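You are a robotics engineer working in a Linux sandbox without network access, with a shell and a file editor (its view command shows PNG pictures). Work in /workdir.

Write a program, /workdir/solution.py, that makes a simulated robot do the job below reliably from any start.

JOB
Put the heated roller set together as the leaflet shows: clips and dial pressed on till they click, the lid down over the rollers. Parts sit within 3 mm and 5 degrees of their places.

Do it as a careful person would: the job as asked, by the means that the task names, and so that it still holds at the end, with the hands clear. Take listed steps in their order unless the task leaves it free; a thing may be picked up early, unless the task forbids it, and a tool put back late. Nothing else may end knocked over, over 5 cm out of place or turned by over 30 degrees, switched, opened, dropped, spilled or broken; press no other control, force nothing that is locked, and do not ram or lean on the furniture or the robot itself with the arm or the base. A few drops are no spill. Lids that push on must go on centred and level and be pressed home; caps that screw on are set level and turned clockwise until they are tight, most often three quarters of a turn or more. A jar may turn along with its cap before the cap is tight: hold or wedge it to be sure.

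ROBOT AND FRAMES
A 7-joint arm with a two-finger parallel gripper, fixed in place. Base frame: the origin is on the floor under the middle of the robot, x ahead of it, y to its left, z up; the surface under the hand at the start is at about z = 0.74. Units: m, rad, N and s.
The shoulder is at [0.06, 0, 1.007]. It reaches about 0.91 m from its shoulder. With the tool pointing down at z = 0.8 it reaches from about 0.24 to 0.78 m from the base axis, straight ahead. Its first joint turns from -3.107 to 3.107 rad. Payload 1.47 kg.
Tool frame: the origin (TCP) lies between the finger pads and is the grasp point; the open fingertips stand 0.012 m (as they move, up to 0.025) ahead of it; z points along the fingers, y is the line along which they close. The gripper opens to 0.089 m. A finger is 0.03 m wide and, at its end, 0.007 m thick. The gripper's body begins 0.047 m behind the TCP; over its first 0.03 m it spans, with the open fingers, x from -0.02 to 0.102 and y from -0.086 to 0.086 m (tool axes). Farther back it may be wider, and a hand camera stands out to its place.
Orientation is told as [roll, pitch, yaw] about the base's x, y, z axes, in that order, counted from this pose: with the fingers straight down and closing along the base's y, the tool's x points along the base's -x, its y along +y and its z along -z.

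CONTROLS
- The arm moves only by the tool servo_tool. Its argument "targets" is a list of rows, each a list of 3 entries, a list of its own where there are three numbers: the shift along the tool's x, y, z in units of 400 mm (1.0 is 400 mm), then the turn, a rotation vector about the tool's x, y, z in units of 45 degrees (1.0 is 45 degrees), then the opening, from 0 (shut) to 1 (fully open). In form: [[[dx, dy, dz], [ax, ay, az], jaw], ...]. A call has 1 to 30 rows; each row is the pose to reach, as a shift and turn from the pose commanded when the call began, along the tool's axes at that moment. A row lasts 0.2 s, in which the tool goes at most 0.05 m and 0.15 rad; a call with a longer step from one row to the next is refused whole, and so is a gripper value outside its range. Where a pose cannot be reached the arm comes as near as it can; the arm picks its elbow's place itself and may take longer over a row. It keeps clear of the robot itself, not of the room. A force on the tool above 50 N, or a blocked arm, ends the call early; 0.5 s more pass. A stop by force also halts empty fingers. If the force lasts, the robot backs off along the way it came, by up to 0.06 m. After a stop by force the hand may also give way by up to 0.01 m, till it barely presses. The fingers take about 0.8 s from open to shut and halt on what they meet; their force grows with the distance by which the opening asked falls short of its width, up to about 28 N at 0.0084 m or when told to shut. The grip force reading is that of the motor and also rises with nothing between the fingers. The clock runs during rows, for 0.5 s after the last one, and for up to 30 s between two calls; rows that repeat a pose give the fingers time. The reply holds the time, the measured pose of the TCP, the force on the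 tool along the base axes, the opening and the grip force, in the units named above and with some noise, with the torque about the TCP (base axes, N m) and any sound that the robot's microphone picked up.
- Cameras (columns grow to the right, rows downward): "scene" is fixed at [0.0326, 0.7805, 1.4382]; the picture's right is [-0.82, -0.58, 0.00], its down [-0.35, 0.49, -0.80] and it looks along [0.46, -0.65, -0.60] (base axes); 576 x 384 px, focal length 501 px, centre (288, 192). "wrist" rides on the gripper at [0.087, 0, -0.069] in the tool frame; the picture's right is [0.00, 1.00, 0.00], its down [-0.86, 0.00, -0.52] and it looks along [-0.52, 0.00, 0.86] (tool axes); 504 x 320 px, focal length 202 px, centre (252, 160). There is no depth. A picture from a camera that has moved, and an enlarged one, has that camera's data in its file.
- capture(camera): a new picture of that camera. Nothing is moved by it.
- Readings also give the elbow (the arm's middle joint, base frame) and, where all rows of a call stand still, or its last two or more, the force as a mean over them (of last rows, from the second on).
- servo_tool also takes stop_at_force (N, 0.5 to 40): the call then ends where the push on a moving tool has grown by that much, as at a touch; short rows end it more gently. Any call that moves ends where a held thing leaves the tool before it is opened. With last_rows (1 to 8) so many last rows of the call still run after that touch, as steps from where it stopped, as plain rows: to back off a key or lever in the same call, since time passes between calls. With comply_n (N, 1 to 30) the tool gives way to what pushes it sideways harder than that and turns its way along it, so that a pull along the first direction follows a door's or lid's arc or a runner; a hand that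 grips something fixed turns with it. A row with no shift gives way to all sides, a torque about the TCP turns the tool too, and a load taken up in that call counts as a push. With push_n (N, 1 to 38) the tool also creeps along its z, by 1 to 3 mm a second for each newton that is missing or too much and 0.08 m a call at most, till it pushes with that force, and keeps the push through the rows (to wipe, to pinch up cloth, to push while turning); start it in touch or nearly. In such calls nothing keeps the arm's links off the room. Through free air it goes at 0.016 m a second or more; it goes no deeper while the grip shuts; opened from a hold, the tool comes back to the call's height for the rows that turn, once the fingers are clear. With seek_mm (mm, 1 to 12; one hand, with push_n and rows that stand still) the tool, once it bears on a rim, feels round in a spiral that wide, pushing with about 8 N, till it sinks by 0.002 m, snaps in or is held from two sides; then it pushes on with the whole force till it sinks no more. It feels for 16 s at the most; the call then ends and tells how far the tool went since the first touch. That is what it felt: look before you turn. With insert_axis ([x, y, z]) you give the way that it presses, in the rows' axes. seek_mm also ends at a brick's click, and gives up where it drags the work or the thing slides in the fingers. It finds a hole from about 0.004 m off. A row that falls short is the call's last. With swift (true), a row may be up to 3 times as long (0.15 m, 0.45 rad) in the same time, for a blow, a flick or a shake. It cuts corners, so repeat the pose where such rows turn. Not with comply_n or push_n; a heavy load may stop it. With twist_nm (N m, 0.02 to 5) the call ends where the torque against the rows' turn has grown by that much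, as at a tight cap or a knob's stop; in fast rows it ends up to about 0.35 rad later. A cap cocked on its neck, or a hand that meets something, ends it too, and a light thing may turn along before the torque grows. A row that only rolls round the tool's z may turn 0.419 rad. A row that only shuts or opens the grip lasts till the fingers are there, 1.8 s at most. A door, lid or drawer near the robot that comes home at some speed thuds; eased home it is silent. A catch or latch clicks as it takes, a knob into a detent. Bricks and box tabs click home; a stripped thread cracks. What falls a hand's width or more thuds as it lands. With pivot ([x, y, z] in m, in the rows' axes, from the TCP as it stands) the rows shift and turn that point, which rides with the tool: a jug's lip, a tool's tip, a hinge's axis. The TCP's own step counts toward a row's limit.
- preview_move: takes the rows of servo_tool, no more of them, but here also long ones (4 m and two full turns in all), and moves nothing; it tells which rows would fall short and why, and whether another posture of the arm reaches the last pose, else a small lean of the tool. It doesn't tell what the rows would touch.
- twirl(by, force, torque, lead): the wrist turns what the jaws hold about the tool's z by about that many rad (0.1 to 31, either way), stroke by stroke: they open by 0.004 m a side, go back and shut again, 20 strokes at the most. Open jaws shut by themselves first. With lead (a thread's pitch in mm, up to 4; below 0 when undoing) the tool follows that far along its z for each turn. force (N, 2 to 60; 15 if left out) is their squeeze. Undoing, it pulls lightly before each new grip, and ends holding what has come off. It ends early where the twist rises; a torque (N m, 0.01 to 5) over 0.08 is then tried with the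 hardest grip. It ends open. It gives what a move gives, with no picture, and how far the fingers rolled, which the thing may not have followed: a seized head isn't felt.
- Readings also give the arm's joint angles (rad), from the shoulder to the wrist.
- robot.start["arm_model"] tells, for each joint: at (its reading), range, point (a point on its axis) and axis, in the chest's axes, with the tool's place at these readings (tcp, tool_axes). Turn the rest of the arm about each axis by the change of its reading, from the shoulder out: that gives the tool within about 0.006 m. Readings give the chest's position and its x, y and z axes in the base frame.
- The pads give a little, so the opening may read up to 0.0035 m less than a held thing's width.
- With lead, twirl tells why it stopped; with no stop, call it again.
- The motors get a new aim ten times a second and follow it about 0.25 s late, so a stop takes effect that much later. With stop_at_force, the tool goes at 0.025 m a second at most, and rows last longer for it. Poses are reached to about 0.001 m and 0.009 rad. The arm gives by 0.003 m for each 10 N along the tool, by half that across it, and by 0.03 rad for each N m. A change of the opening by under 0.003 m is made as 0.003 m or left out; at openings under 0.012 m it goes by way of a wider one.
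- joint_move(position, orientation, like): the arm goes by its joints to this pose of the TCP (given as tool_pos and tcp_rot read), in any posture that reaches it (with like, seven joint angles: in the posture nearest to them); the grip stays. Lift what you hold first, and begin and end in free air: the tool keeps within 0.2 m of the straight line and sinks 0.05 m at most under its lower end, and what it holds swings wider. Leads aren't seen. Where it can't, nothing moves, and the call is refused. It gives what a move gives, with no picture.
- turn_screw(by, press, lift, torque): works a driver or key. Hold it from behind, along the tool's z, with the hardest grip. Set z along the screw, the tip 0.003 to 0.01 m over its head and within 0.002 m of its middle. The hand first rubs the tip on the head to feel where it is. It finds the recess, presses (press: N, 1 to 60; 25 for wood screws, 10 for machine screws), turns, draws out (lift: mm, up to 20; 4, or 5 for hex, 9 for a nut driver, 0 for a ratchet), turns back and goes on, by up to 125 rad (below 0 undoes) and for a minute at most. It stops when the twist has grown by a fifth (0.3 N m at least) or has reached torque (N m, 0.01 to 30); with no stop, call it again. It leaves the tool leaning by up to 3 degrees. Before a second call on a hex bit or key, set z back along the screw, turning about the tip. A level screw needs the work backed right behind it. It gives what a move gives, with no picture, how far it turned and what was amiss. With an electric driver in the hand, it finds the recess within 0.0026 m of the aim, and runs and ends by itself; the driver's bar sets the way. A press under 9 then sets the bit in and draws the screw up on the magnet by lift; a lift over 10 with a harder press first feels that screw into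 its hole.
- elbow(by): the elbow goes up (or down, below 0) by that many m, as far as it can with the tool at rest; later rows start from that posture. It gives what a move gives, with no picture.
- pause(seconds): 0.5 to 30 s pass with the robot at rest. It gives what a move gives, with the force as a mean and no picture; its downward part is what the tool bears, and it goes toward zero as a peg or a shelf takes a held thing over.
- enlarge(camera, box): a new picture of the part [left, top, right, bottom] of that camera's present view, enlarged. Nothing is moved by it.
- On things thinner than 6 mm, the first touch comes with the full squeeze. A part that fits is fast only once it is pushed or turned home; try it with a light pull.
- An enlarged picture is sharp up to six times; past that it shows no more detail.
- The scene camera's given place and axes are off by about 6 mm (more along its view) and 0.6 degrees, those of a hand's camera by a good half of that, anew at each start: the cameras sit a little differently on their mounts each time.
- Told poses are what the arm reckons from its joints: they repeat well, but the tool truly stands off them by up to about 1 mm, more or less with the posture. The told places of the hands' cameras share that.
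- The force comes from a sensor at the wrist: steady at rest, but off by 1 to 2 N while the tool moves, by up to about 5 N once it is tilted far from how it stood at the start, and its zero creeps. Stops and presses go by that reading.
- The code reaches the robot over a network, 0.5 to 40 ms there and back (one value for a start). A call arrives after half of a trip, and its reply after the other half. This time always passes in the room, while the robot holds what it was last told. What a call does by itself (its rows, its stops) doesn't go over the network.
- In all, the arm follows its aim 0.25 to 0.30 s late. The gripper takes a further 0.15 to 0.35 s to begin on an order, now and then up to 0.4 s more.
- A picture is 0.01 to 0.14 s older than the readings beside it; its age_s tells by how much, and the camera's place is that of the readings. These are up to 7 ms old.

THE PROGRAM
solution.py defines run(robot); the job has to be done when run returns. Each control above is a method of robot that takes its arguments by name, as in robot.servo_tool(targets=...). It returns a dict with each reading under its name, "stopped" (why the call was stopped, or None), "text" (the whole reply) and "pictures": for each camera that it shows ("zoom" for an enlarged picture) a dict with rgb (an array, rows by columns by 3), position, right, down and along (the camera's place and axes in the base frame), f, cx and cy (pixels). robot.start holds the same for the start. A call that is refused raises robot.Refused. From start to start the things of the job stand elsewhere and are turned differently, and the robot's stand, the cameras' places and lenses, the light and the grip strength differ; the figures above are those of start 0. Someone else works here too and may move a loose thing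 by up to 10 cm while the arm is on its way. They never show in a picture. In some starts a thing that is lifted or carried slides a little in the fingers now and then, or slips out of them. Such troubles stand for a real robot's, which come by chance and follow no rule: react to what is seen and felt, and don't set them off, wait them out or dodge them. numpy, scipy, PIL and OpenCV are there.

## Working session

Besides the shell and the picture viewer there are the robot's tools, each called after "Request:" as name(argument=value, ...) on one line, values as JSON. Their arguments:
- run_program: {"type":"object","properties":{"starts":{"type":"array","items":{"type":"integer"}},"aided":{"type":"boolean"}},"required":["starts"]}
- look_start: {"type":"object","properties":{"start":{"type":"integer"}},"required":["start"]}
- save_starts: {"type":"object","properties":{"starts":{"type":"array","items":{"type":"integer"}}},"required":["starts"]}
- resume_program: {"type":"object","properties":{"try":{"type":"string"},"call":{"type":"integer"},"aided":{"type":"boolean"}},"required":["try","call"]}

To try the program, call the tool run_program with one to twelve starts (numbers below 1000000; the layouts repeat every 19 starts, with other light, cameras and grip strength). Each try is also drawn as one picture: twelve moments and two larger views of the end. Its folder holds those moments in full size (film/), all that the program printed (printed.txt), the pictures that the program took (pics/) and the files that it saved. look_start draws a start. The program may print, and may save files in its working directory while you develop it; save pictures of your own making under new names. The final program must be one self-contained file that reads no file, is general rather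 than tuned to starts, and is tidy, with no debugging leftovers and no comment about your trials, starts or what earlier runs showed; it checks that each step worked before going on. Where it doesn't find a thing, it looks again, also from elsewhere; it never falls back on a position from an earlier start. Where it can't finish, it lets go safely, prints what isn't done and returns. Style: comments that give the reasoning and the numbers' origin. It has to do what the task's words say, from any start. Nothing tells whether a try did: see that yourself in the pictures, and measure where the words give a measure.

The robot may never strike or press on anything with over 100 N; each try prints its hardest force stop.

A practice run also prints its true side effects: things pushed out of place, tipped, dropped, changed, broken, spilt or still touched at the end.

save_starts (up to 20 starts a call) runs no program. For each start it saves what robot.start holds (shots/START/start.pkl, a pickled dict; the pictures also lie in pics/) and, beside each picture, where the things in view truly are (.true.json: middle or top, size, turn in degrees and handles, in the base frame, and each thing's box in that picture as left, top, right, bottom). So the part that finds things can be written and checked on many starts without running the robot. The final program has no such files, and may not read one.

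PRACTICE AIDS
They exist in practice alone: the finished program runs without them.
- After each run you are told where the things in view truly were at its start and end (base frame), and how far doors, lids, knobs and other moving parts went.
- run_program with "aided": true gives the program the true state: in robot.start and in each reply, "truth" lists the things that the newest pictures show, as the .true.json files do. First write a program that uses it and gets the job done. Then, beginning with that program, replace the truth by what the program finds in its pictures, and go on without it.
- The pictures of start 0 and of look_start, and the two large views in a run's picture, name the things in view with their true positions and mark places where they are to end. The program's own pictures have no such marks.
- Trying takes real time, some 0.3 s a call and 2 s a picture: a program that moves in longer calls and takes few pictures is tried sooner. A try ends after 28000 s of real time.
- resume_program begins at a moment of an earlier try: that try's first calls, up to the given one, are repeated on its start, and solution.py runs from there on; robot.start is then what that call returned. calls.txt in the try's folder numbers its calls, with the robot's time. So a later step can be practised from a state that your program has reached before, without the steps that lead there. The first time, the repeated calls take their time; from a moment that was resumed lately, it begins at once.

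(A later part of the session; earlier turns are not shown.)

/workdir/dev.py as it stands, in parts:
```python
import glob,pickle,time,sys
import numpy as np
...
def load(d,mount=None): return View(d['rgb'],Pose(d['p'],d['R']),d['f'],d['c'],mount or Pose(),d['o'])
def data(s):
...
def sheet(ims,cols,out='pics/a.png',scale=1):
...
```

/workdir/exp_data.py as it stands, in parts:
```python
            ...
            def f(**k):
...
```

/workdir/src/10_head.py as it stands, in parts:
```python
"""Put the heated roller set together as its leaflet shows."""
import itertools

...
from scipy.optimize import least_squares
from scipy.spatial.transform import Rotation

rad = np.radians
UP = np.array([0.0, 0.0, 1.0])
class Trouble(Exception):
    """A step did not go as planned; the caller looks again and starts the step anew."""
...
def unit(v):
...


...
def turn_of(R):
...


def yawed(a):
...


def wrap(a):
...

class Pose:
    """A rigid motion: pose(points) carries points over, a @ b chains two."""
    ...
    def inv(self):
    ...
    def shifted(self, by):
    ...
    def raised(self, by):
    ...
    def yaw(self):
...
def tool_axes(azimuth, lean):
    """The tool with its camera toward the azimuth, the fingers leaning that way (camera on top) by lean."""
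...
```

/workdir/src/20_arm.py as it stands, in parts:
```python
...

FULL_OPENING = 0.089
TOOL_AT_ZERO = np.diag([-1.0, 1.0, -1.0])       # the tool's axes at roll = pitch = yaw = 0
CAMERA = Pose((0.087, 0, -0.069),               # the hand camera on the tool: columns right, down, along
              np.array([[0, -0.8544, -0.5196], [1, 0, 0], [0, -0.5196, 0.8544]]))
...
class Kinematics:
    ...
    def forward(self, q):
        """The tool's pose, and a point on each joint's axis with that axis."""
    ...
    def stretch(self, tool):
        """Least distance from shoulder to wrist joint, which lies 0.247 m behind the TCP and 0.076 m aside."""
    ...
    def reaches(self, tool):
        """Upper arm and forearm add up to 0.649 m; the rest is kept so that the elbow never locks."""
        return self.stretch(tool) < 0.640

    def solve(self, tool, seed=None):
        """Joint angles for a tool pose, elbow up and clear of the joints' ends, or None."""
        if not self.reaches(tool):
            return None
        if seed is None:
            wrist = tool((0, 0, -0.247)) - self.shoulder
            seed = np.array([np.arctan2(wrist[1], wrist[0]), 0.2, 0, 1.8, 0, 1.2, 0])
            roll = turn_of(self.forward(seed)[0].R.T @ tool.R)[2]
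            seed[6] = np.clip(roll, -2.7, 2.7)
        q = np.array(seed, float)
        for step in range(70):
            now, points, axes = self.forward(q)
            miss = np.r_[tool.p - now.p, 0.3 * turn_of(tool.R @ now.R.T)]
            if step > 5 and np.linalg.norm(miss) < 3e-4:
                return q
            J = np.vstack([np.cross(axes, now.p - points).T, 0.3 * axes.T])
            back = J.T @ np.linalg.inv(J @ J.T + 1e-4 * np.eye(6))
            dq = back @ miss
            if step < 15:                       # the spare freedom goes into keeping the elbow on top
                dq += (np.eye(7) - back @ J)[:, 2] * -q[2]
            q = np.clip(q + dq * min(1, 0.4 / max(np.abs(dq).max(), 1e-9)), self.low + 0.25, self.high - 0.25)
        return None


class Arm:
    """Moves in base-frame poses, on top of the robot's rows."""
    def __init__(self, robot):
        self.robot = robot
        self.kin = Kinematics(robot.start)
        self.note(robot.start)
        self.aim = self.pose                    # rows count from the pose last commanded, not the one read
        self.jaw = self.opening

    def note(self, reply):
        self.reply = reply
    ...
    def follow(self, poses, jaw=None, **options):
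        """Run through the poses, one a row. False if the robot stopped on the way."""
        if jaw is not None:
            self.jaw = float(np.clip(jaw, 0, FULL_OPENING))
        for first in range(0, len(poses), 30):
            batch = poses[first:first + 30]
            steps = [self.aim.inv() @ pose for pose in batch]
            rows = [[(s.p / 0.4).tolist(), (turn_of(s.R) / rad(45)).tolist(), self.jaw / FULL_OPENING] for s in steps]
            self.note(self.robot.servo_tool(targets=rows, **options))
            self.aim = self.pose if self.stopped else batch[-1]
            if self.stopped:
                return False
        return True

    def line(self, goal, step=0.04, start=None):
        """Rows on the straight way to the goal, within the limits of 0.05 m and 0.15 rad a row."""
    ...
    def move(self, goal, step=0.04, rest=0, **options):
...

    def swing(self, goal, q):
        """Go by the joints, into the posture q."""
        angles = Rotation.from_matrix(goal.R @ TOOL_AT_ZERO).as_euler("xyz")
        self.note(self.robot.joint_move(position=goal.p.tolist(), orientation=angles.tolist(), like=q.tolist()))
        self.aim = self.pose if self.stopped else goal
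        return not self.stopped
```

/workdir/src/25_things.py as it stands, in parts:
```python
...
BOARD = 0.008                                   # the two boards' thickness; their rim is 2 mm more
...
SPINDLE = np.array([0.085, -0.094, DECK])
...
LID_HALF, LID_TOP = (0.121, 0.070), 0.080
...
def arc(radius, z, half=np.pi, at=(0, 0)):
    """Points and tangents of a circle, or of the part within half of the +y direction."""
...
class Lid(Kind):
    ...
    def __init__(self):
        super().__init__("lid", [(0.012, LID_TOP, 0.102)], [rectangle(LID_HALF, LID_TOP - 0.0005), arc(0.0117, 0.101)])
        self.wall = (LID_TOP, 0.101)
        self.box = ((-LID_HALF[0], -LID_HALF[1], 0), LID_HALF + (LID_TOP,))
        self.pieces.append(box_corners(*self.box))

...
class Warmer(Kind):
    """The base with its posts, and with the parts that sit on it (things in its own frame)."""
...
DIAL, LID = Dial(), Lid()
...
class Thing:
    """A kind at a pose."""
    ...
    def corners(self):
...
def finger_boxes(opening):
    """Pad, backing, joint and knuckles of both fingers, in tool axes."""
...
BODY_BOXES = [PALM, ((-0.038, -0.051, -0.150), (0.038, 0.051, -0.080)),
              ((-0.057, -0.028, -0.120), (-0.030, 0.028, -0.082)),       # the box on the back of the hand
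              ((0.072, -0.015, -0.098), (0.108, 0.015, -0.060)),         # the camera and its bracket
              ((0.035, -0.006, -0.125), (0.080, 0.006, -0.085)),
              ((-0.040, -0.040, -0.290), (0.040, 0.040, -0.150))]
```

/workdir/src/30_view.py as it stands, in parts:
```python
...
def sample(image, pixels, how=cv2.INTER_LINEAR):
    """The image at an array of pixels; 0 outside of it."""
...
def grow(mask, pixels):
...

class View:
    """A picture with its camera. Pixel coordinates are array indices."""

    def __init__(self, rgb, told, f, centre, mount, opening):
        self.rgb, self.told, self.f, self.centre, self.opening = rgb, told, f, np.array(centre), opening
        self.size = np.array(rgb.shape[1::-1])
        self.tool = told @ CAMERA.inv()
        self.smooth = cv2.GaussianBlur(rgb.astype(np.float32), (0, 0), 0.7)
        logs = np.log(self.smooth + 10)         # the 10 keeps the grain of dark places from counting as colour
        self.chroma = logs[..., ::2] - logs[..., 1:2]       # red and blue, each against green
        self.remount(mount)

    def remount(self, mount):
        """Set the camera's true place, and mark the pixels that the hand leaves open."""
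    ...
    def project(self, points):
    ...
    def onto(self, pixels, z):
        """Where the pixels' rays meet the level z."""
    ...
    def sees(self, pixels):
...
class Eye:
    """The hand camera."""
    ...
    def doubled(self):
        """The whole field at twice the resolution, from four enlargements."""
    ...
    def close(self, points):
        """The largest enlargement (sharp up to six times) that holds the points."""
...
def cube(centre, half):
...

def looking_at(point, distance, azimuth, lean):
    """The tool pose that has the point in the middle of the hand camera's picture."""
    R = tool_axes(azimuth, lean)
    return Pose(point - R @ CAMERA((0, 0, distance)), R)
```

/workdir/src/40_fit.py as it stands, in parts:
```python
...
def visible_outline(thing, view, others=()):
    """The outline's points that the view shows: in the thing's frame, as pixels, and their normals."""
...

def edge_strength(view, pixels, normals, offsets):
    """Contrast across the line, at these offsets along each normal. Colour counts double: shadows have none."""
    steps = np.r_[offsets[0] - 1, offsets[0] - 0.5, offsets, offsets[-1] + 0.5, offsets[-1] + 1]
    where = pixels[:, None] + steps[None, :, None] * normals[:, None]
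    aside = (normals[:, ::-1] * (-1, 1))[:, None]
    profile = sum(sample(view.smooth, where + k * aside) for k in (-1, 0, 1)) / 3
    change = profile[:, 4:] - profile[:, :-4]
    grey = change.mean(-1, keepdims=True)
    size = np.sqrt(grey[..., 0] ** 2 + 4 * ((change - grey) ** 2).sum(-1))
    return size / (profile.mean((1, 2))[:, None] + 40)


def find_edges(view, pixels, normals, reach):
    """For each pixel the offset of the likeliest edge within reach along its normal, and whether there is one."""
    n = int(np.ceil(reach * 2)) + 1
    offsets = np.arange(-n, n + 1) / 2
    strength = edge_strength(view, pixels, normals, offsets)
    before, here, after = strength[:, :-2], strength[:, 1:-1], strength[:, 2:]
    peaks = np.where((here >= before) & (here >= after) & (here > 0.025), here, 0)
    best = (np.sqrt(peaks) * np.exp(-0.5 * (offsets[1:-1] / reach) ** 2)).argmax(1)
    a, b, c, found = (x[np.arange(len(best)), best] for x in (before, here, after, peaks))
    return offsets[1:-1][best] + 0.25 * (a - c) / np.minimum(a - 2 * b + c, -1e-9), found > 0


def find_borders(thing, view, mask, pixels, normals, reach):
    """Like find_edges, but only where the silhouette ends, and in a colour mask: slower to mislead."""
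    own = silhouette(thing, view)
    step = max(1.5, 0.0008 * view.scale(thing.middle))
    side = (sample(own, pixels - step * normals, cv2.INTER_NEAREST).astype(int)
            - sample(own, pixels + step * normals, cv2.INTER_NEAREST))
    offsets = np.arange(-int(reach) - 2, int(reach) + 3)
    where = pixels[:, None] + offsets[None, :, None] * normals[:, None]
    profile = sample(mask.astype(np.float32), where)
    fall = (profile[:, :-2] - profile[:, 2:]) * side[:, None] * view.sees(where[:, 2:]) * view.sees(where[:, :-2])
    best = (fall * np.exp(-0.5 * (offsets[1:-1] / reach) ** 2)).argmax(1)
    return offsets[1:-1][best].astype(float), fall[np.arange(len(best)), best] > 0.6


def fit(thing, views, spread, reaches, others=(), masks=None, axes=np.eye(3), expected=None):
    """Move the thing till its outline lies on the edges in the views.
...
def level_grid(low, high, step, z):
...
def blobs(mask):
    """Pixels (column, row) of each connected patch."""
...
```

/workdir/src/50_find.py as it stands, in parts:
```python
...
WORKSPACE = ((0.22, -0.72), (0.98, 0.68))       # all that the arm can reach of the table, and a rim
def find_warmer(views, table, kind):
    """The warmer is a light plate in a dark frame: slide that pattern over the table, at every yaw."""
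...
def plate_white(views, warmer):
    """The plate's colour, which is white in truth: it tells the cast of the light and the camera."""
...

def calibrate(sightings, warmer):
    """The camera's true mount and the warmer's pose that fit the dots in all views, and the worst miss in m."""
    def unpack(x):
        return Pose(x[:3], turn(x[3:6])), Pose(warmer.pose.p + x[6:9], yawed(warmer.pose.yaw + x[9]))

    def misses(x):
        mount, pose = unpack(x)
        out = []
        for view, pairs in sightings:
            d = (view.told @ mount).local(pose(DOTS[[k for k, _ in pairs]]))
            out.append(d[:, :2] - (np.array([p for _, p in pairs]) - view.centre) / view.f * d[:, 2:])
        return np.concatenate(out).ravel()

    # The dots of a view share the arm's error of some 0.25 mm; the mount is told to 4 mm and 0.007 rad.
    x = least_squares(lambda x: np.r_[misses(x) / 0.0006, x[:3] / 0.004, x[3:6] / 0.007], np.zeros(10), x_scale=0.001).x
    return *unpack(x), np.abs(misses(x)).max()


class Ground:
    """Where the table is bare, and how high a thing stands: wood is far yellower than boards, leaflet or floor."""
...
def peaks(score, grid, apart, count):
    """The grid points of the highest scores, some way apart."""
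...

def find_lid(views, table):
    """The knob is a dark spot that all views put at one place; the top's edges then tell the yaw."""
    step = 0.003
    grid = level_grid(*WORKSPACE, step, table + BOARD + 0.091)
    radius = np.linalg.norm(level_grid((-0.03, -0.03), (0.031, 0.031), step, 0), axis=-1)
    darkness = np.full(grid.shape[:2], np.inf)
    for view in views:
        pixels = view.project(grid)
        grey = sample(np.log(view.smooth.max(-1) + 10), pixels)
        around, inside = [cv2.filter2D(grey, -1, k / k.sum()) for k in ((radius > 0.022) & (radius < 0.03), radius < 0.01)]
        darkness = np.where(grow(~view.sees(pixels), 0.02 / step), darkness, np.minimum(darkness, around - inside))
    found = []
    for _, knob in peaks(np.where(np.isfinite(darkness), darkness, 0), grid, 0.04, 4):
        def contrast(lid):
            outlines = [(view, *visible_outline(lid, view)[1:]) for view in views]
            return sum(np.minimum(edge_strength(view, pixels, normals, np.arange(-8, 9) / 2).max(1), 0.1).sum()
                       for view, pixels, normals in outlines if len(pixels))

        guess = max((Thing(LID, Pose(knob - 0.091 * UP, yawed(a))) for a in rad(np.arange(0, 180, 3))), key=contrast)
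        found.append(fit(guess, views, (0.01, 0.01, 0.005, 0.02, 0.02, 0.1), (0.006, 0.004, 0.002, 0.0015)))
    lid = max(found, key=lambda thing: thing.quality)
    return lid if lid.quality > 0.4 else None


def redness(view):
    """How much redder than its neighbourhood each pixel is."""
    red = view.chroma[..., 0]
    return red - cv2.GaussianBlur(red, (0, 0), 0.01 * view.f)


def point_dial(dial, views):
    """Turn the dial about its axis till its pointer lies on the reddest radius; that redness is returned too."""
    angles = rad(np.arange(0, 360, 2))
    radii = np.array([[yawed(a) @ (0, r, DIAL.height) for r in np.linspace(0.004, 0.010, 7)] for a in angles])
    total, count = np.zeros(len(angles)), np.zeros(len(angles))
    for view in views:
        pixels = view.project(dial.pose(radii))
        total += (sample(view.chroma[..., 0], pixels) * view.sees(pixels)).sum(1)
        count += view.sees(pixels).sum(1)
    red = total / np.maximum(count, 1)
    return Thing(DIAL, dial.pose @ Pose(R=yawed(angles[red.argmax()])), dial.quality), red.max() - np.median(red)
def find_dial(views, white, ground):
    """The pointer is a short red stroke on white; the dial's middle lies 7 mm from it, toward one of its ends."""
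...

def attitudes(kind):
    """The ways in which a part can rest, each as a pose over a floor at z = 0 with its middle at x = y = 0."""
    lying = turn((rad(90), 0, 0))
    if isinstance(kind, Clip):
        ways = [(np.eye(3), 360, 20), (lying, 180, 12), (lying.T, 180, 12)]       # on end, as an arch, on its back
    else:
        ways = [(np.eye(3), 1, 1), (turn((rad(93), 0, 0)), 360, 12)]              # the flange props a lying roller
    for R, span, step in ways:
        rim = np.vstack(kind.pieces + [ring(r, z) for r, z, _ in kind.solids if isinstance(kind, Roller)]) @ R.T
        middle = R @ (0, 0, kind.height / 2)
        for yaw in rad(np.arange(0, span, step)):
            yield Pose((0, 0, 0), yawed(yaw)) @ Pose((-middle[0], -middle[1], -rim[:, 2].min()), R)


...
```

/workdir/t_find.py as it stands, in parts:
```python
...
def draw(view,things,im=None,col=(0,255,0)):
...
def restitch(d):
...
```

```bash
cd /workdir; python3 - <<'E'
exec(open('dev.py').read())
d=data(0); print(sorted({t['name'] for t in d['truth']})); print([t for t in d['truth'] if 'dial' in t['name'] or 'knob' in t['name']])
for s in [0,20,21,22,23,24,25,26,27,28]: print(s,[ (t['name'],t['centre']) for t in data(s)['truth'] if 'dial' in t['name']],end=' ')
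E
```

```text
['large roller', 'large roller clip', 'roller warmer', 'small roller', 'small roller clip', 'warmer lid']
[]
0 [] 20 [] 21 [] 22 [] 23 [] 24 [] 25 [] 26 [] 27 [] 28 [] 
```

```bash
cd /workdir; cat > t_lid.py <<'E'
exec(open('t_find.py').read())
ims=[]
for s in [0,20,21,22,23,24,25,26,27,28]:
    d=data(s); V=[load(restitch(v)) for v in d['survey']]; T=[x for x in map(truth_thing,d['truth']) if x]
    w=find_warmer(V,0.74,Warmer()); white=plate_white(V,w); g=Ground(V,white,0.74)
    t0=time.time(); x=find_lid(V,0.74); t1=time.time(); dial=find_dial(V,white,g); t2=time.time()
    o=f'{s} w{w.quality:.2f} ends{g.ends}'
    t=[t for t in T if t.kind is LID][0]
    o+=f' | lid '+(f'{np.round((x.middle-t.middle)*1000,1)} {np.degrees(wrap(x.pose.yaw-t.pose.yaw)):.1f} q{x.quality:.2f}' if x else 'NONE')
    print(o,'%.1f %.1f'%(t1-t0,t2-t1), f'dial {dial.pose.p} q{dial.quality:.2f} red %.2f'%point_dial(dial,V)[1] if dial else 'NO DIAL')
    if dial:
        v=min([v for v in V if v.sees(v.project(dial.middle))],key=lambda v:np.linalg.norm(v.camera.p-dial.middle)); c=v.project(dial.middle).astype(int)
        im=cv2.resize(np.pad(np.clip(v.rgb,0,255).astype(np.uint8),((30,30),(30,30),(0,0)))[c[1]:c[1]+60,c[0]:c[0]+60],None,fx=4,fy=4,interpolation=cv2.INTER_CUBIC)
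        for u in visible_outline(dial,v)[1]: cv2.circle(im,tuple(np.round((u-c+30.5)*4-.5).astype(int).tolist()),0,(0,255,0),-1)
        ims.append(im)
sheet(ims,5)
E
python3 t_lid.py; grep -il dial runs/008*/* | head; grep -i "dial" runs/008_start1/printed.txt | head -3
```

```text
0 w0.76 ends[-0.58   0.652] | lid NONE 0.4 0.5 dial [ 0.6704 -0.2937  0.7423] q0.58 red 0.14
20 w0.47 ends[-0.72   0.508] | lid [ 105.8 -227.4    0.8] -127.0 q0.42 0.4 0.5 dial [0.1869 0.1057 0.7401] q0.59 red 0.13
21 w0.50 ends[-0.628  0.6  ] | lid NONE 0.4 0.5 dial [ 0.1818 -0.0027  0.7403] q0.51 red 0.14
22 w0.55 ends[-0.632  0.612] | lid [-475.4 -170.1   -0.8] -174.9 q0.57 0.4 0.5 dial [0.1968 0.0375 0.7398] q0.64 red 0.13
23 w0.51 ends[-0.68   0.552] | lid [-531.6 -297.7    2.4] -179.1 q0.48 0.4 0.5 dial [ 0.2457 -0.1901  0.7484] q0.59 red 0.09
24 w0.58 ends[-0.58   0.652] | lid [-476.6 -215.5    0.8] -173.8 q0.53 0.4 0.5 dial [0.1977 0.08   0.7401] q0.60 red 0.11
25 w0.74 ends[-0.684  0.552] | lid [-486.3 -121.6    0.2] -177.2 q0.53 0.4 0.5 dial [ 0.6888 -0.3091  0.7481] q0.77 red 0.34
26 w0.40 ends[-0.676  0.556] | lid [-480.7 -119.    -0.1] -175.5 q0.63 0.5 0.5 dial [0.2029 0.002  0.7405] q0.61 red 0.11
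27 w0.60 ends[-0.632  0.608] | lid NONE 0.5 0.5 dial [0.9135 0.2594 0.7395] q0.38 red 0.11
28 w0.72 ends[-0.72   0.504] | lid NONE 0.5 0.5 dial [ 0.6153 -0.3248  0.7459] q0.54 red 0.12
runs/008_start1/solution.pygrep: runs/008_start1/film: Is a directory
grep: runs/008_start1/pics: Is a directory
```

View /workdir/pics/a.png

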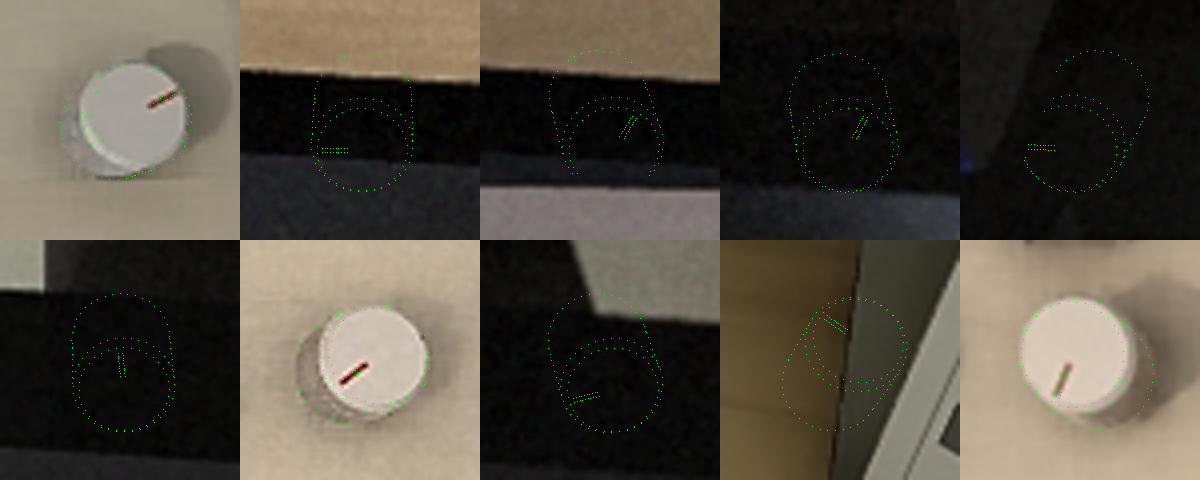

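```bash
cd /workdir; cat > t_x.py <<'E'
exec(open('t_find.py').read())
rng=np.random.default_rng(0); ims=[]
for s in [0,20,21,22,24,25,27]:
    d=data(s); V=[load(restitch(v)) for v in d['survey']]; T=[x for x in map(truth_thing,d['truth']) if x]
    v=V[0]; px=rng.random((20000,2))*(v.size-20)+10; n=unit(rng.normal(size=(20000,2)))
    st=edge_strength(v,px,n,np.arange(-4,5)/2); b=sample(v.smooth.mean(-1),px)
    size=st.max(1)*(b+40)
    print(s,[(lo,round(float(np.median(size[(b>lo)&(b<hi)])),1)) for lo,hi in ((0,25),(25,60),(60,100),(100,140),(140,255)) if ((b>lo)&(b<hi)).sum()>50])
    t=[t for t in T if t.kind is LID][0]; v=V[3]; c=v.project(t.middle).astype(int)
    if len(ims)<4: ims.append(np.pad(draw(v,[t]),((200,200),(250,250),(0,0)))[c[1]:c[1]+400,c[0]:c[0]+500])
    print('   ',[ (int(sample(v.smooth.max(-1),v.project(t.pose((0,0,.091))))),int(sample(v.smooth.max(-1),v.project(t.pose((0.026,0,.091)))))) for v in V])
sheet(ims,2)
E
python3 t_x.py
```

```text
0 [(0, 1.3), (25, 7.3), (60, 2.9), (100, 1.7), (140, 1.2)]
    [(0, 0), (0, 0), (0, 0), (36, 112)]
20 [(0, 3.4), (25, 5.0), (60, 4.3), (100, 3.6), (140, 3.6)]
    [(0, 0), (0, 97), (0, 0), (54, 119)]
21 [(0, 3.4), (25, 6.7), (60, 4.5), (100, 3.7), (140, 3.5)]
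    [(0, 0), (0, 0), (0, 0), (43, 103)]
22 [(0, 3.6), (25, 6.1), (60, 4.4), (100, 3.6), (140, 3.8)]
    [(0, 0), (0, 0), (0, 0), (51, 137)]
24 [(0, 3.5), (25, 3.8), (60, 7.4), (100, 3.9), (140, 3.2)]
    [(0, 0), (0, 0), (0, 0), (39, 142)]
25 [(0, 3.1), (25, 3.9), (60, 5.3), (100, 3.1), (140, 3.1)]
    [(0, 0), (0, 0), (0, 0), (45, 146)]
27 [(0, 1.3), (25, 4.7), (60, 5.0), (100, 1.6), (140, 1.3)]
    [(0, 0), (0, 0), (0, 0), (40, 128)]
```

View /workdir/pics/a.png

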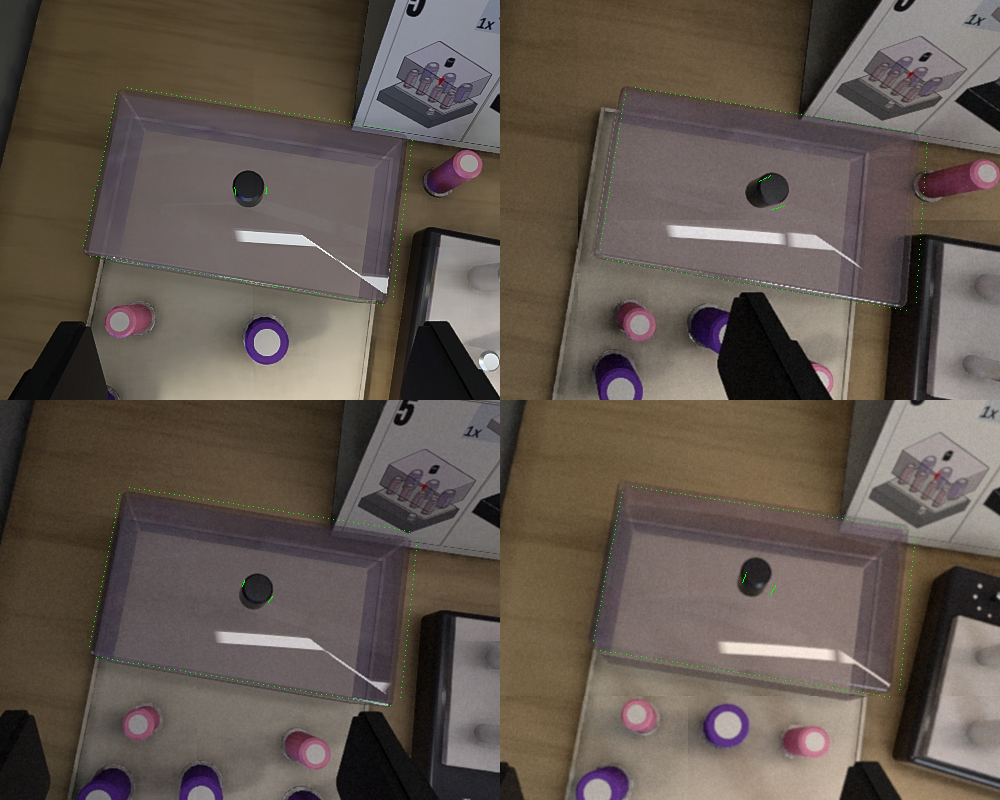

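```bash
cd /workdir; python3 - <<'E'
s=open('src/25_things.py').read()
s=s.replace("arc(0.0117, 0.101)]","arc(0.0118, 0.102)]").replace("self.wall = (LID_TOP, 0.101)","self.wall = (LID_TOP, 0.102)")
open('src/25_things.py','w').write(s)

s=open('src/30_view.py').read()
s=s.replace('''        self.remount(mount)

''','''        self.grain = np.median(contrast(self.smooth[::4, 2::4] - self.smooth[::4, :-2:4])) * 0.8
        self.remount(mount)

''').replace('''class View:''','''def contrast(change):
    """The size of a change of colour. Hue counts double: shadows have none."""
    grey = change.mean(-1, keepdims=True)
    return np.sqrt(grey[..., 0] ** 2 + 4 * ((change - grey) ** 2).sum(-1))


class View:''')
open('src/30_view.py','w').write(s)

s=open('src/40_fit.py').read()
a=s.index('def edge_strength'); b=s.index('def find_borders')
s=s[:a]+'''def edge_strength(view, pixels, normals, offsets):
    """Contrast across the line at these offsets along each normal; 1 is the least that counts as an edge."""
    steps = np.r_[offsets[0] - 1, offsets[0] - 0.5, offsets, offsets[-1] + 0.5, offsets[-1] + 1]
    where = pixels[:, None] + steps[None, :, None] * normals[:, None]
    aside = (normals[:, ::-1] * (-1, 1))[:, None]
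    profile = sum(sample(view.smooth, where + k * aside) for k in (-2, -1, 0, 1, 2)) / 5
    least = np.maximum(0.025 * (profile.mean((1, 2))[:, None] + 40), 2 * view.grain)
    return contrast(profile[:, 4:] - profile[:, :-4]) / least


def find_edges(view, pixels, normals, reach):
    """For each pixel the offset of the likeliest edge within reach along its normal, and whether there is one."""
    n = int(np.ceil(reach * 2)) + 1
    offsets = np.arange(-n, n + 1) / 2
    strength = edge_strength(view, pixels, normals, offsets)
    before, here, after = strength[:, :-2], strength[:, 1:-1], strength[:, 2:]
    tops = np.where((here >= before) & (here >= after) & (here > 1), here, 0)
    best = (np.sqrt(tops) * np.exp(-0.5 * (offsets[1:-1] / reach) ** 2)).argmax(1)
    a, b, c, found = (x[np.arange(len(best)), best] for x in (before, here, after, tops))
    return offsets[1:-1][best] + 0.25 * (a - c) / np.minimum(a - 2 * b + c, -1e-9), found > 0


'''+s[b:]
open('src/40_fit.py','w').write(s)

s=open('src/50_find.py').read()
a=s.index('def find_lid'); b=s.index('def attitudes')
s=s[:a]+'''def find_lid(views, table):
    """The knob is a spot darker than all round it, which all views put at one place; the edges tell the yaw."""
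    step = 0.003
    grid = level_grid(*WORKSPACE, step, table + BOARD + 0.091)
    radius = np.linalg.norm(level_grid((-0.033, -0.033), (0.034, 0.034), step, 0), axis=-1)
    darkness = np.full(grid.shape[:2], np.inf)
    for view in views:
        pixels = view.project(grid)
        grey = cv2.blur(sample(np.log(view.smooth.max(-1) + 10), pixels), (4, 4))
        around = cv2.erode(grey, (np.abs(radius - 0.030) < 0.002).astype(np.uint8))
        darkness = np.where(grow(~view.sees(pixels), 0.038 / step), darkness, np.minimum(darkness, around - grey))

    def edginess(lid):
        outlines = [(view, *visible_outline(lid, view)[1:]) for view in views]
        return sum(np.minimum(edge_strength(view, pixels, normals, np.arange(-8, 9) / 2).max(1), 4).sum()
                   for view, pixels, normals in outlines if len(pixels))

    found = []
    for _, knob in peaks(np.where(np.isfinite(darkness), darkness, 0), grid, 0.04, 4):
        guess = max((Thing(LID, Pose(knob - 0.091 * UP, yawed(a))) for a in rad(np.arange(0, 180, 3))), key=edginess)
        found.append(fit(guess, views, (0.01, 0.01, 0.005, 0.02, 0.02, 0.1), (0.006, 0.004, 0.002, 0.0015)))
    lid = max(found, key=lambda thing: thing.quality)
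    return lid if lid.quality > 0.35 else None


def point_dial(dial, views):
    """Turn the dial about its axis till its pointer lies on the reddest radius; that redness is returned too."""
    angles = rad(np.arange(0, 360, 2))
    radii = np.array([[yawed(a) @ (0, r, DIAL.height) for r in np.linspace(0.004, 0.010, 7)] for a in angles])
    total, count = np.zeros(len(angles)), np.zeros(len(angles))
    for view in views:
        pixels = view.project(dial.pose(radii))
        total += (sample(view.chroma[..., 0], pixels) * view.sees(pixels)).sum(1)
        count += view.sees(pixels).sum(1)
    red = total / np.maximum(count, 1)
    return Thing(DIAL, dial.pose @ Pose(R=yawed(angles[red.argmax()])), dial.quality), red.max() - np.median(red)


def find_dial(views, white, ground):
    """The pointer is a short, dark red stroke on white; the dial's middle lies 7 mm from it, toward one end."""
    strokes = []
    for view in views:
        green = view.smooth[..., 1]
        around = cv2.morphologyEx(view.smooth, cv2.MORPH_CLOSE, np.ones((7, 7)))
        depth = 1 - green / (around[..., 1] + 1)
        for pixels in blobs((depth > 0.12) & (around[..., 1] > np.median(green[view.open])) & view.open):
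            if 5 <= len(pixels) <= 100:
                points = view.onto(pixels, ground(view.onto(pixels[0], ground.heights.max())) + DIAL.height)
                middle = points.mean(0)
                _, sizes, axes = np.linalg.svd((points - middle) / np.sqrt(len(points)), full_matrices=False)
                beside = sample(view.chroma, view.project(middle + 0.004 * np.outer((-1, 1), axes[1])))
                red = view.chroma[pixels[:, 1], pixels[:, 0], 0].mean() - beside[:, 0].mean()
                if 0.0014 < sizes[0] < 0.004 and sizes[1] < 0.0013 and np.abs(beside - white).max() < 0.12:
                    strokes.append((red * np.sqrt(len(pixels)), middle, axes[0]))
    found = []
    for _, middle, along in sorted(strokes, key=lambda s: -s[0])[:8]:
        for way in (along, -along):
            pose = Pose(middle - 0.007 * way - DIAL.height * UP, yawed(np.arctan2(-way[0], way[1])))
            dial = fit(Thing(DIAL, pose), views, (0.004, 0.004, 0.004, 0.03, 0.03, 0.1), (0.003, 0.002, 0.0015, 0.001))
            dial, red = point_dial(dial, views)
            found.append((dial.quality * min(red, 0.15), dial))
    score, dial = max(found, key=lambda f: f[0], default=(0, None))
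    return dial if score > 0.025 else None


'''+s[b:]
open('src/50_find.py','w').write(s)
E
python3 t_lid.py
```

```text
0 w0.76 ends[-0.58   0.652] | lid [ 2.8  4.5 -9.8] -179.9 q0.73 0.5 0.4 dial [ 0.6699 -0.2925  0.7462] q0.56 red 0.17
20 w0.50 ends[-0.72   0.508] | lid [ 1.7  8.9 -3.2] -179.9 q0.56 0.5 0.5 dial [ 0.6758 -0.3084  0.7476] q0.49 red 0.08
21 w0.46 ends[-0.628  0.6  ] | lid [-4.5  9.8  1.1] 179.6 q0.54 0.6 0.4 dial [0.4514 0.4298 0.7411] q0.18 red 0.15
22 w0.54 ends[-0.632  0.612] | lid NONE 0.5 0.4 dial [0.9158 0.1806 0.7467] q0.29 red 0.32
23 w0.52 ends[-0.68   0.552] | lid [ 2.7  4.6 -4.8] -179.8 q0.60 0.6 0.4 dial [ 0.7624 -0.189   0.7423] q0.53 red 0.08
24 w0.57 ends[-0.58   0.652] | lid [-517.2 -764.3    4.8] -178.3 q0.47 0.5 0.5 dial [ 0.6467 -0.1964  0.7462] q0.51 red 0.10
25 w0.75 ends[-0.684  0.552] | lid [-1.9  2.   3.3] -179.2 q0.58 0.6 0.4 dial [ 0.6888 -0.3091  0.7481] q0.75 red 0.34
26 w0.41 ends[-0.676  0.556] | lid NONE 0.5 0.4 dial [0.9131 0.1737 0.7475] q0.39 red 0.09
27 w0.60 ends[-0.632  0.608] | lid [-3.3  2.1 -0.2] 179.4 q0.56 0.5 0.5 dial [ 0.7413 -0.1718  0.7392] q0.40 red 0.08
28 w0.71 ends[-0.72   0.504] | lid [-1.3  6.7  0.8] -178.9 q0.53 0.5 0.4 dial [ 0.6153 -0.3247  0.746 ] q0.52 red 0.12
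```

View /workdir/pics/a.png

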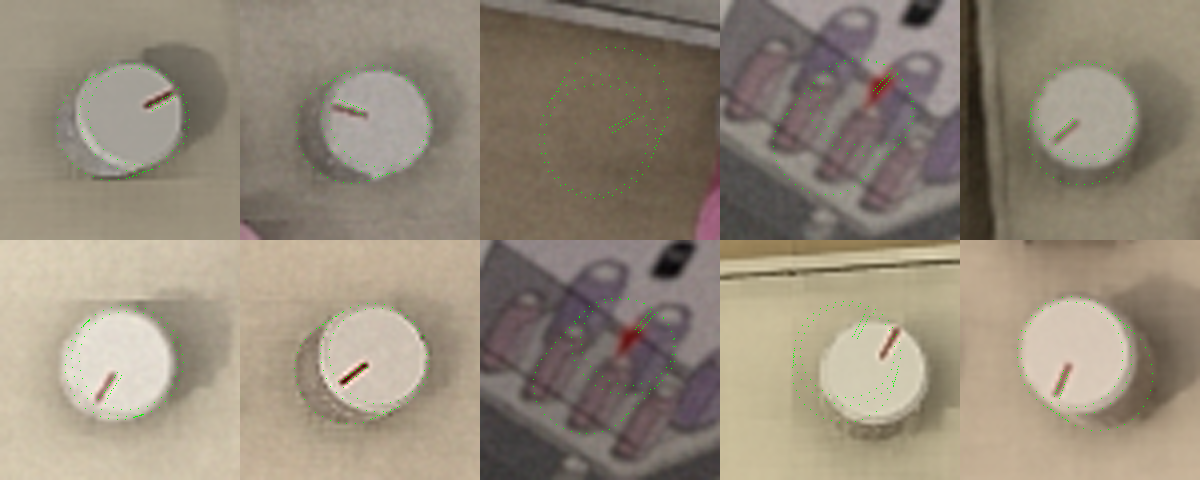

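```bash
cd /workdir; python3 - <<'E'
s=open('src/25_things.py').read()
s+='''

def skin(box, step):
    """Points all over a box's faces."""
    low, high = np.array(box)
    points = np.array(list(itertools.product(*[np.linspace(a, b, int(np.ceil((b - a) / step)) + 1) for a, b in zip(low, high)])))
    return points[((points == low) | (points == high)).any(1)]


@functools.lru_cache(None)
def hand_skin(millimetres):
    """Points on the whole hand at that opening, in tool axes."""
    return np.vstack([skin(box, 0.007) for box in finger_boxes(millimetres / 1000)] + [skin(box, 0.016) for box in BODY_BOXES])


def hand_at(tool, opening):
    return tool(hand_skin(round(opening * 1000)))
'''
open('src/25_things.py','w').write(s)
s=open('src/10_head.py').read().replace('import itertools','import functools\nimport itertools').replace('from scipy.spatial.transform','from scipy.spatial import cKDTree\nfrom scipy.spatial.transform')
open('src/10_head.py','w').write(s)

s=open('src/20_arm.py').read()
s=s.replace('''    def solve(self''','''    def drawn_in(self, tool):
        """The pose, moved level toward the shoulder as far as it takes to bring it within reach."""
        while self.stretch(tool) > 0.642:
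            tool = tool.shifted(0.002 * unit((self.shoulder - tool((0, 0, -0.247))) * (1, 1, 0)))
        return tool

    def solve(self''').replace("return self.stretch(tool) < 0.640","return self.stretch(tool) < 0.636").replace("        if not self.reaches(tool):\n            return None\n","        if self.stretch(tool) > 0.643:\n            return None\n")
a=s.index('    def swing(self')
s=s[:a]+'''    def at(self, goal):
        """Whether the tool got there; poses are reached to about 1 mm and 0.01 rad."""
        miss = goal.inv() @ self.pose
        return np.linalg.norm(miss.p) < 0.004 and np.linalg.norm(turn_of(miss.R)) < 0.04

    def hover(self, tool, held=None):
        """The pose over this one at which the hand, and the thing held (in tool axes), clear all on the table."""
        points = hand_at(tool, 0.02)
        if held:
            points = np.vstack([points, tool(held.corners())])
        return self.kin.drawn_in(tool.raised(max(0, self.table + HEADROOM - points[:, 2].min())))

    def rise(self, held=None):
        """Straight up to the height for travel."""
        goal = self.hover(self.aim, held)
        if np.linalg.norm(goal.p - self.aim.p) > 0.003:
            rows = [self.kin.drawn_in(row) for row in self.line(goal, 0.025)]
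            if not self.follow(rows):
                raise Trouble(f"stopped on the way up ({self.stopped})")

    def travel(self, goal, held=None, jaw=None):
        """Go straight to a goal at travelling height. The tool turns as it would if the joints ran evenly, which
        keeps the wrist off its ends; should the arm still fall short, it goes the rest by its joints."""
        self.rise(held)
        start, q0, q1 = self.aim, self.q, self.kin.solve(goal)
        if q1 is None:
            raise Trouble("no posture reaches the pose")
        n = int(np.ceil(max(np.linalg.norm(goal.p - start.p) / 0.036, np.abs(q1 - q0).max() / 0.11, 1)))
        rows = [start]
        for k in range(1, n):
            R = self.kin.forward(q0 + (q1 - q0) * k / n)[0].R
            rows += self.line(self.hover(Pose(start.p + (goal.p - start.p) * k / n, R), held), 0.048, rows[-1])
        rows += self.line(goal, 0.048, rows[-1])
        if not self.follow(rows[1:], jaw):
            raise Trouble(f"stopped on the way ({self.stopped})")
        if not self.at(goal) or np.abs(self.q - q1).max() > 1.0:
            high = self.kin.drawn_in(goal.raised(0.06))         # by its joints the tool may sag 0.05 m
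            self.aim = self.pose
            self.move(self.kin.drawn_in(self.aim.raised(0.06)))
            if not (self.swing(high, q1) and self.move(goal) and self.at(goal)):
                raise Trouble("the arm falls short of the pose")

    def swing(self, goal, q):
        """Go by the joints, into the posture nearest to q."""
        angles = Rotation.from_matrix(goal.R @ TOOL_AT_ZERO).as_euler("xyz")
        try:
            self.note(self.robot.joint_move(position=goal.p.tolist(), orientation=angles.tolist(), like=q.tolist()))
        except self.robot.Refused:
            self.aim = self.pose
            return False
        self.aim = self.pose if self.stopped else goal
        return not self.stopped
'''
s=s.replace('''        self.jaw = self.opening
''','''        self.jaw = self.opening
        self.table = 0.74                       # as told; it is measured along with the camera's mount
''').replace('''FULL_OPENING = 0.089
''','''FULL_OPENING = 0.089
HEADROOM = 0.125                                # the tallest thing, the lid on its board, is 0.110 m high
''')
s=s.replace("            self.aim = self.pose if self.stopped else batch[-1]\n","            self.aim = self.pose if self.stopped else batch[-1]\n")
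open('src/20_arm.py','w').write(s)

s=open('src/30_view.py').read()
s=s[:s.index('def looking_at')].rstrip()+'\n'
open('src/30_view.py','w').write(s)

s=open('src/50_find.py').read()
s=s.replace('''def calibrate(''','''def dot_poses(arm, warmer, count=7):
    """Tool poses for looking at the dots, each chosen for what it adds to the knowledge of the camera's mount."""
    spindle = warmer.pose(SPINDLE)
    bearing = np.arctan2(spindle[1], spindle[0])
    options = []
    for twist, lean, x, y, distance in itertools.product(range(-120, 121, 40), (0, 15, 30, 45), (-0.8, 0, 0.8),
                                                         (-0.55, -0.1), (0.22, 0.27, 0.33)):
        R = tool_axes(bearing, rad(lean)) @ yawed(rad(twist))
        ray = unit(np.array([x, y, 1]))
        tool = Pose(spindle - R @ CAMERA(ray * distance), R)
        camera, hand = tool @ CAMERA, hand_at(tool, 0.02)
        steep = (camera.R @ ray)[2] < -np.cos(rad(36))          # flatter, and the posts hide the dots
        free = hand[:, 2].min() > arm.table + HEADROOM and hand[:, 0].max() < warmer.pose.p[0] + 0.17
        if steep and free and arm.kin.reaches(tool):
            # How a shift and a turn of the camera, and a shift of the dots, change where it sees them.
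            J = np.hstack([np.eye(3), np.cross(ray * distance, np.eye(3)), camera.R.T])
            options.append((tool, J.T @ (np.eye(3) - 0.8 * np.outer(ray, ray)) @ J / 0.0004 ** 2))
    known, chosen = np.diag(1 / np.repeat((0.004, 0.007, 0.01), 3) ** 2), []
    while options and len(chosen) < count:
        tool, gain = options.pop(int(np.argmax([np.linalg.slogdet(known + gain)[1] for _, gain in options])))
        q = arm.kin.solve(tool)
        if q is not None:
            known = known + gain
            chosen.append((q[6], tool))
    return [tool for _, tool in sorted(chosen, key=lambda c: c[0])]


def calibrate(''')
open('src/50_find.py','w').write(s)
E
cat > exp_data.py <<'E'

import pickle, time
def dump(v): return dict(rgb=np.clip(v.rgb,0,400).astype(np.float16) if v.rgb.dtype!=np.uint8 else v.rgb,p=v.told.p,R=v.told.R,f=v.f,c=v.centre,o=v.opening)
def run(robot):
    truth={}
    class Spy:
        start=robot.start; Refused=robot.Refused
        def __getattr__(s,n):
            def f(**k):
                r=getattr(robot,n)(**k)
                if n=='joint_move': print('JM')
                for t in r.get('truth') or []: truth[(t['name'],tuple(t['centre']))]=t
                return r
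            return f
    arm=Arm(Spy()); eye=Eye(arm); out=dict(survey=[],dots=[]); V=[]
    for x,y,lean in ((0.46,0.32,30),(0.68,0.32,25),(0.68,0,25),(0.68,-0.32,25),(0.46,-0.32,30),(0.46,0,30)):
        R=tool_axes(0,rad(lean))
        arm.travel(Pose(np.array([x,y,1.14])-R@CAMERA.p,R),jaw=0.014); V.append(eye.doubled()); out['survey'].append(dump(V[-1]))
    out['truth']=list(truth.values()); truth.clear()
    w=find_warmer(V,0.74,Warmer())
    for T in dot_poses(arm,w):
        try: arm.travel(T)
        except Trouble as e: print(e); continue
        out['dots'].append(dump(eye.close(cube(w.pose(SPINDLE),(0.03,0.03,0))))); print('%.1f'%arm.q[2],end=' ')
    out['truth2']=list(truth.values())
    pickle.dump(out,open('data.pkl','wb'))
E
cat src/*.py exp_data.py > solution.py; python3 - <<'E'
exec(open('/workdir/dev.py').read())
class R: start=pickle.load(open('/workdir/shots/0/start.pkl','rb'))
arm=Arm(R)
for p,y in (((0.61,0.1),-90),((0.71,-0.15),90),((0.7,0),0)):
    t0=time.time(); P=dot_poses(arm,Thing(Warmer(),Pose((*p,.74),yawed(rad(y))))); print(time.time()-t0)
    for T in P: print(T.p,T.R[:,2],arm.kin.solve(T))
E
```

```text
0.05276775360107422
[0.543  0.0104 0.9618] [ 0.7068  0.0205 -0.7071] [ 0.0539 -0.2371 -0.0404  2.7126 -0.0239 -0.1195 -2.0873]
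[ 0.3177 -0.032   0.979 ] [ 0.  0. -1.] [-0.1247 -0.7706 -0.      2.6438 -0.      1.2684 -1.5498]
[0.5241 0.07   1.0066] [ 0.  0. -1.] [ 0.1488 -0.0245 -0.      1.9543 -0.      1.2118 -1.2762]
[ 0.5689 -0.1252  0.9953] [ 0.4998  0.0145 -0.866 ] [-0.2721 -0.1323  0.0001  2.2979  0.318   0.4932 -1.2427]
[0.5478 0.0522 0.9328] [ 0.7068  0.0205 -0.7071] [-0.1147 -0.1071  0.3951  2.6644  0.6621 -0.2383  0.9553]
[ 0.6596 -0.0104  1.0243] [ 0.2587  0.0075 -0.9659] [-0.0224  0.2133  0.      1.6918  0.0159  0.9751  2.0361]
[0.385  0.1711 0.979 ] [ 0.  0. -1.] [ 0.484  -0.3534 -0.      2.3599  0.      1.1351  2.5496]
0.044450998306274414
[ 0.8069 -0.0356  1.0627] [ 0.7048 -0.057  -0.7071] [-0.0476  0.4484  0.0013  1.5298 -0.0676  0.3791 -2.0076]
[ 0.8339 -0.1038  0.9328] [ 0.7048 -0.057  -0.7071] [-0.1685  0.7114  0.0476  1.4939  0.0931  0.1533 -1.5467]
[ 0.6017 -0.09    0.979 ] [ 0.  0. -1.] [-0.1654  0.2587 -0.      1.6806 -0.      1.2024 -1.4807]
[ 0.6174 -0.147   0.979 ] [ 0.  0. -1.] [-0.2587  0.3557 -0.      1.5449 -0.      1.2409  0.5204]
[ 0.8351 -0.056   1.04  ] [ 0.7048 -0.057  -0.7071] [-0.0676  0.5749 -0.006   1.4004 -0.0099  0.3809  1.4136]
[ 0.8397 -0.0315  0.9328] [ 0.7048 -0.057  -0.7071] [-0.0126  0.7094 -0.0387  1.4982 -0.0655  0.15    1.5064]
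[0.6909 0.1045 0.979 ] [ 0.  0. -1.] [ 0.1636  0.6167 -0.      1.1479 -0.      1.377   2.3389]
0.04523611068725586
[ 0.6405 -0.2377  0.979 ] [ 0.  0. -1.] [-0.3894  0.56   -0.      1.2379 -0.      1.3437 -2.3643]
[ 0.811  -0.1026  0.9618] [ 0.7021 -0.0841 -0.7071] [-0.1578  0.5915  0.0255  1.6068  0.0122  0.1582 -2.1286]
[ 0.5819 -0.1112  0.979 ] [ 0.  0. -1.] [-0.2107  0.2054 -0.      1.7519 -0.      1.1842 -1.4875]
[ 0.7591 -0.2336  1.0006] [ 0.7021 -0.0841 -0.7071] [-0.3722  0.4783  0.0584  1.6403  0.4592  0.2783 -1.3038]
[ 0.5917 -0.0294  0.979 ] [ 0.  0. -1.] [-0.056   0.2013 -0.      1.7574 -0.      1.1829  1.4598]
[ 0.822  -0.0619  0.9328] [ 0.7021 -0.0841 -0.7071] [-0.0497  0.6563 -0.0425  1.5889 -0.0644  0.1122  1.5041]
[ 0.782  -0.1234  1.0627] [ 0.7021 -0.0841 -0.7071] [-0.1734  0.394   0.0014  1.6099  0.1057  0.3548  1.9577]
```

```bash
cd /workdir; sed -i 's/np.clip(v.rgb,0,400).astype(np.float16) if v.rgb.dtype!=np.uint8 else v.rgb/np.clip(v.rgb+0.5,0,255).astype(np.uint8)/' exp_data.py; cat src/*.py exp_data.py > solution.py; df -h . | tail -1
```

```text
/dev/vda        252G  1.8G   80G   3% /
```

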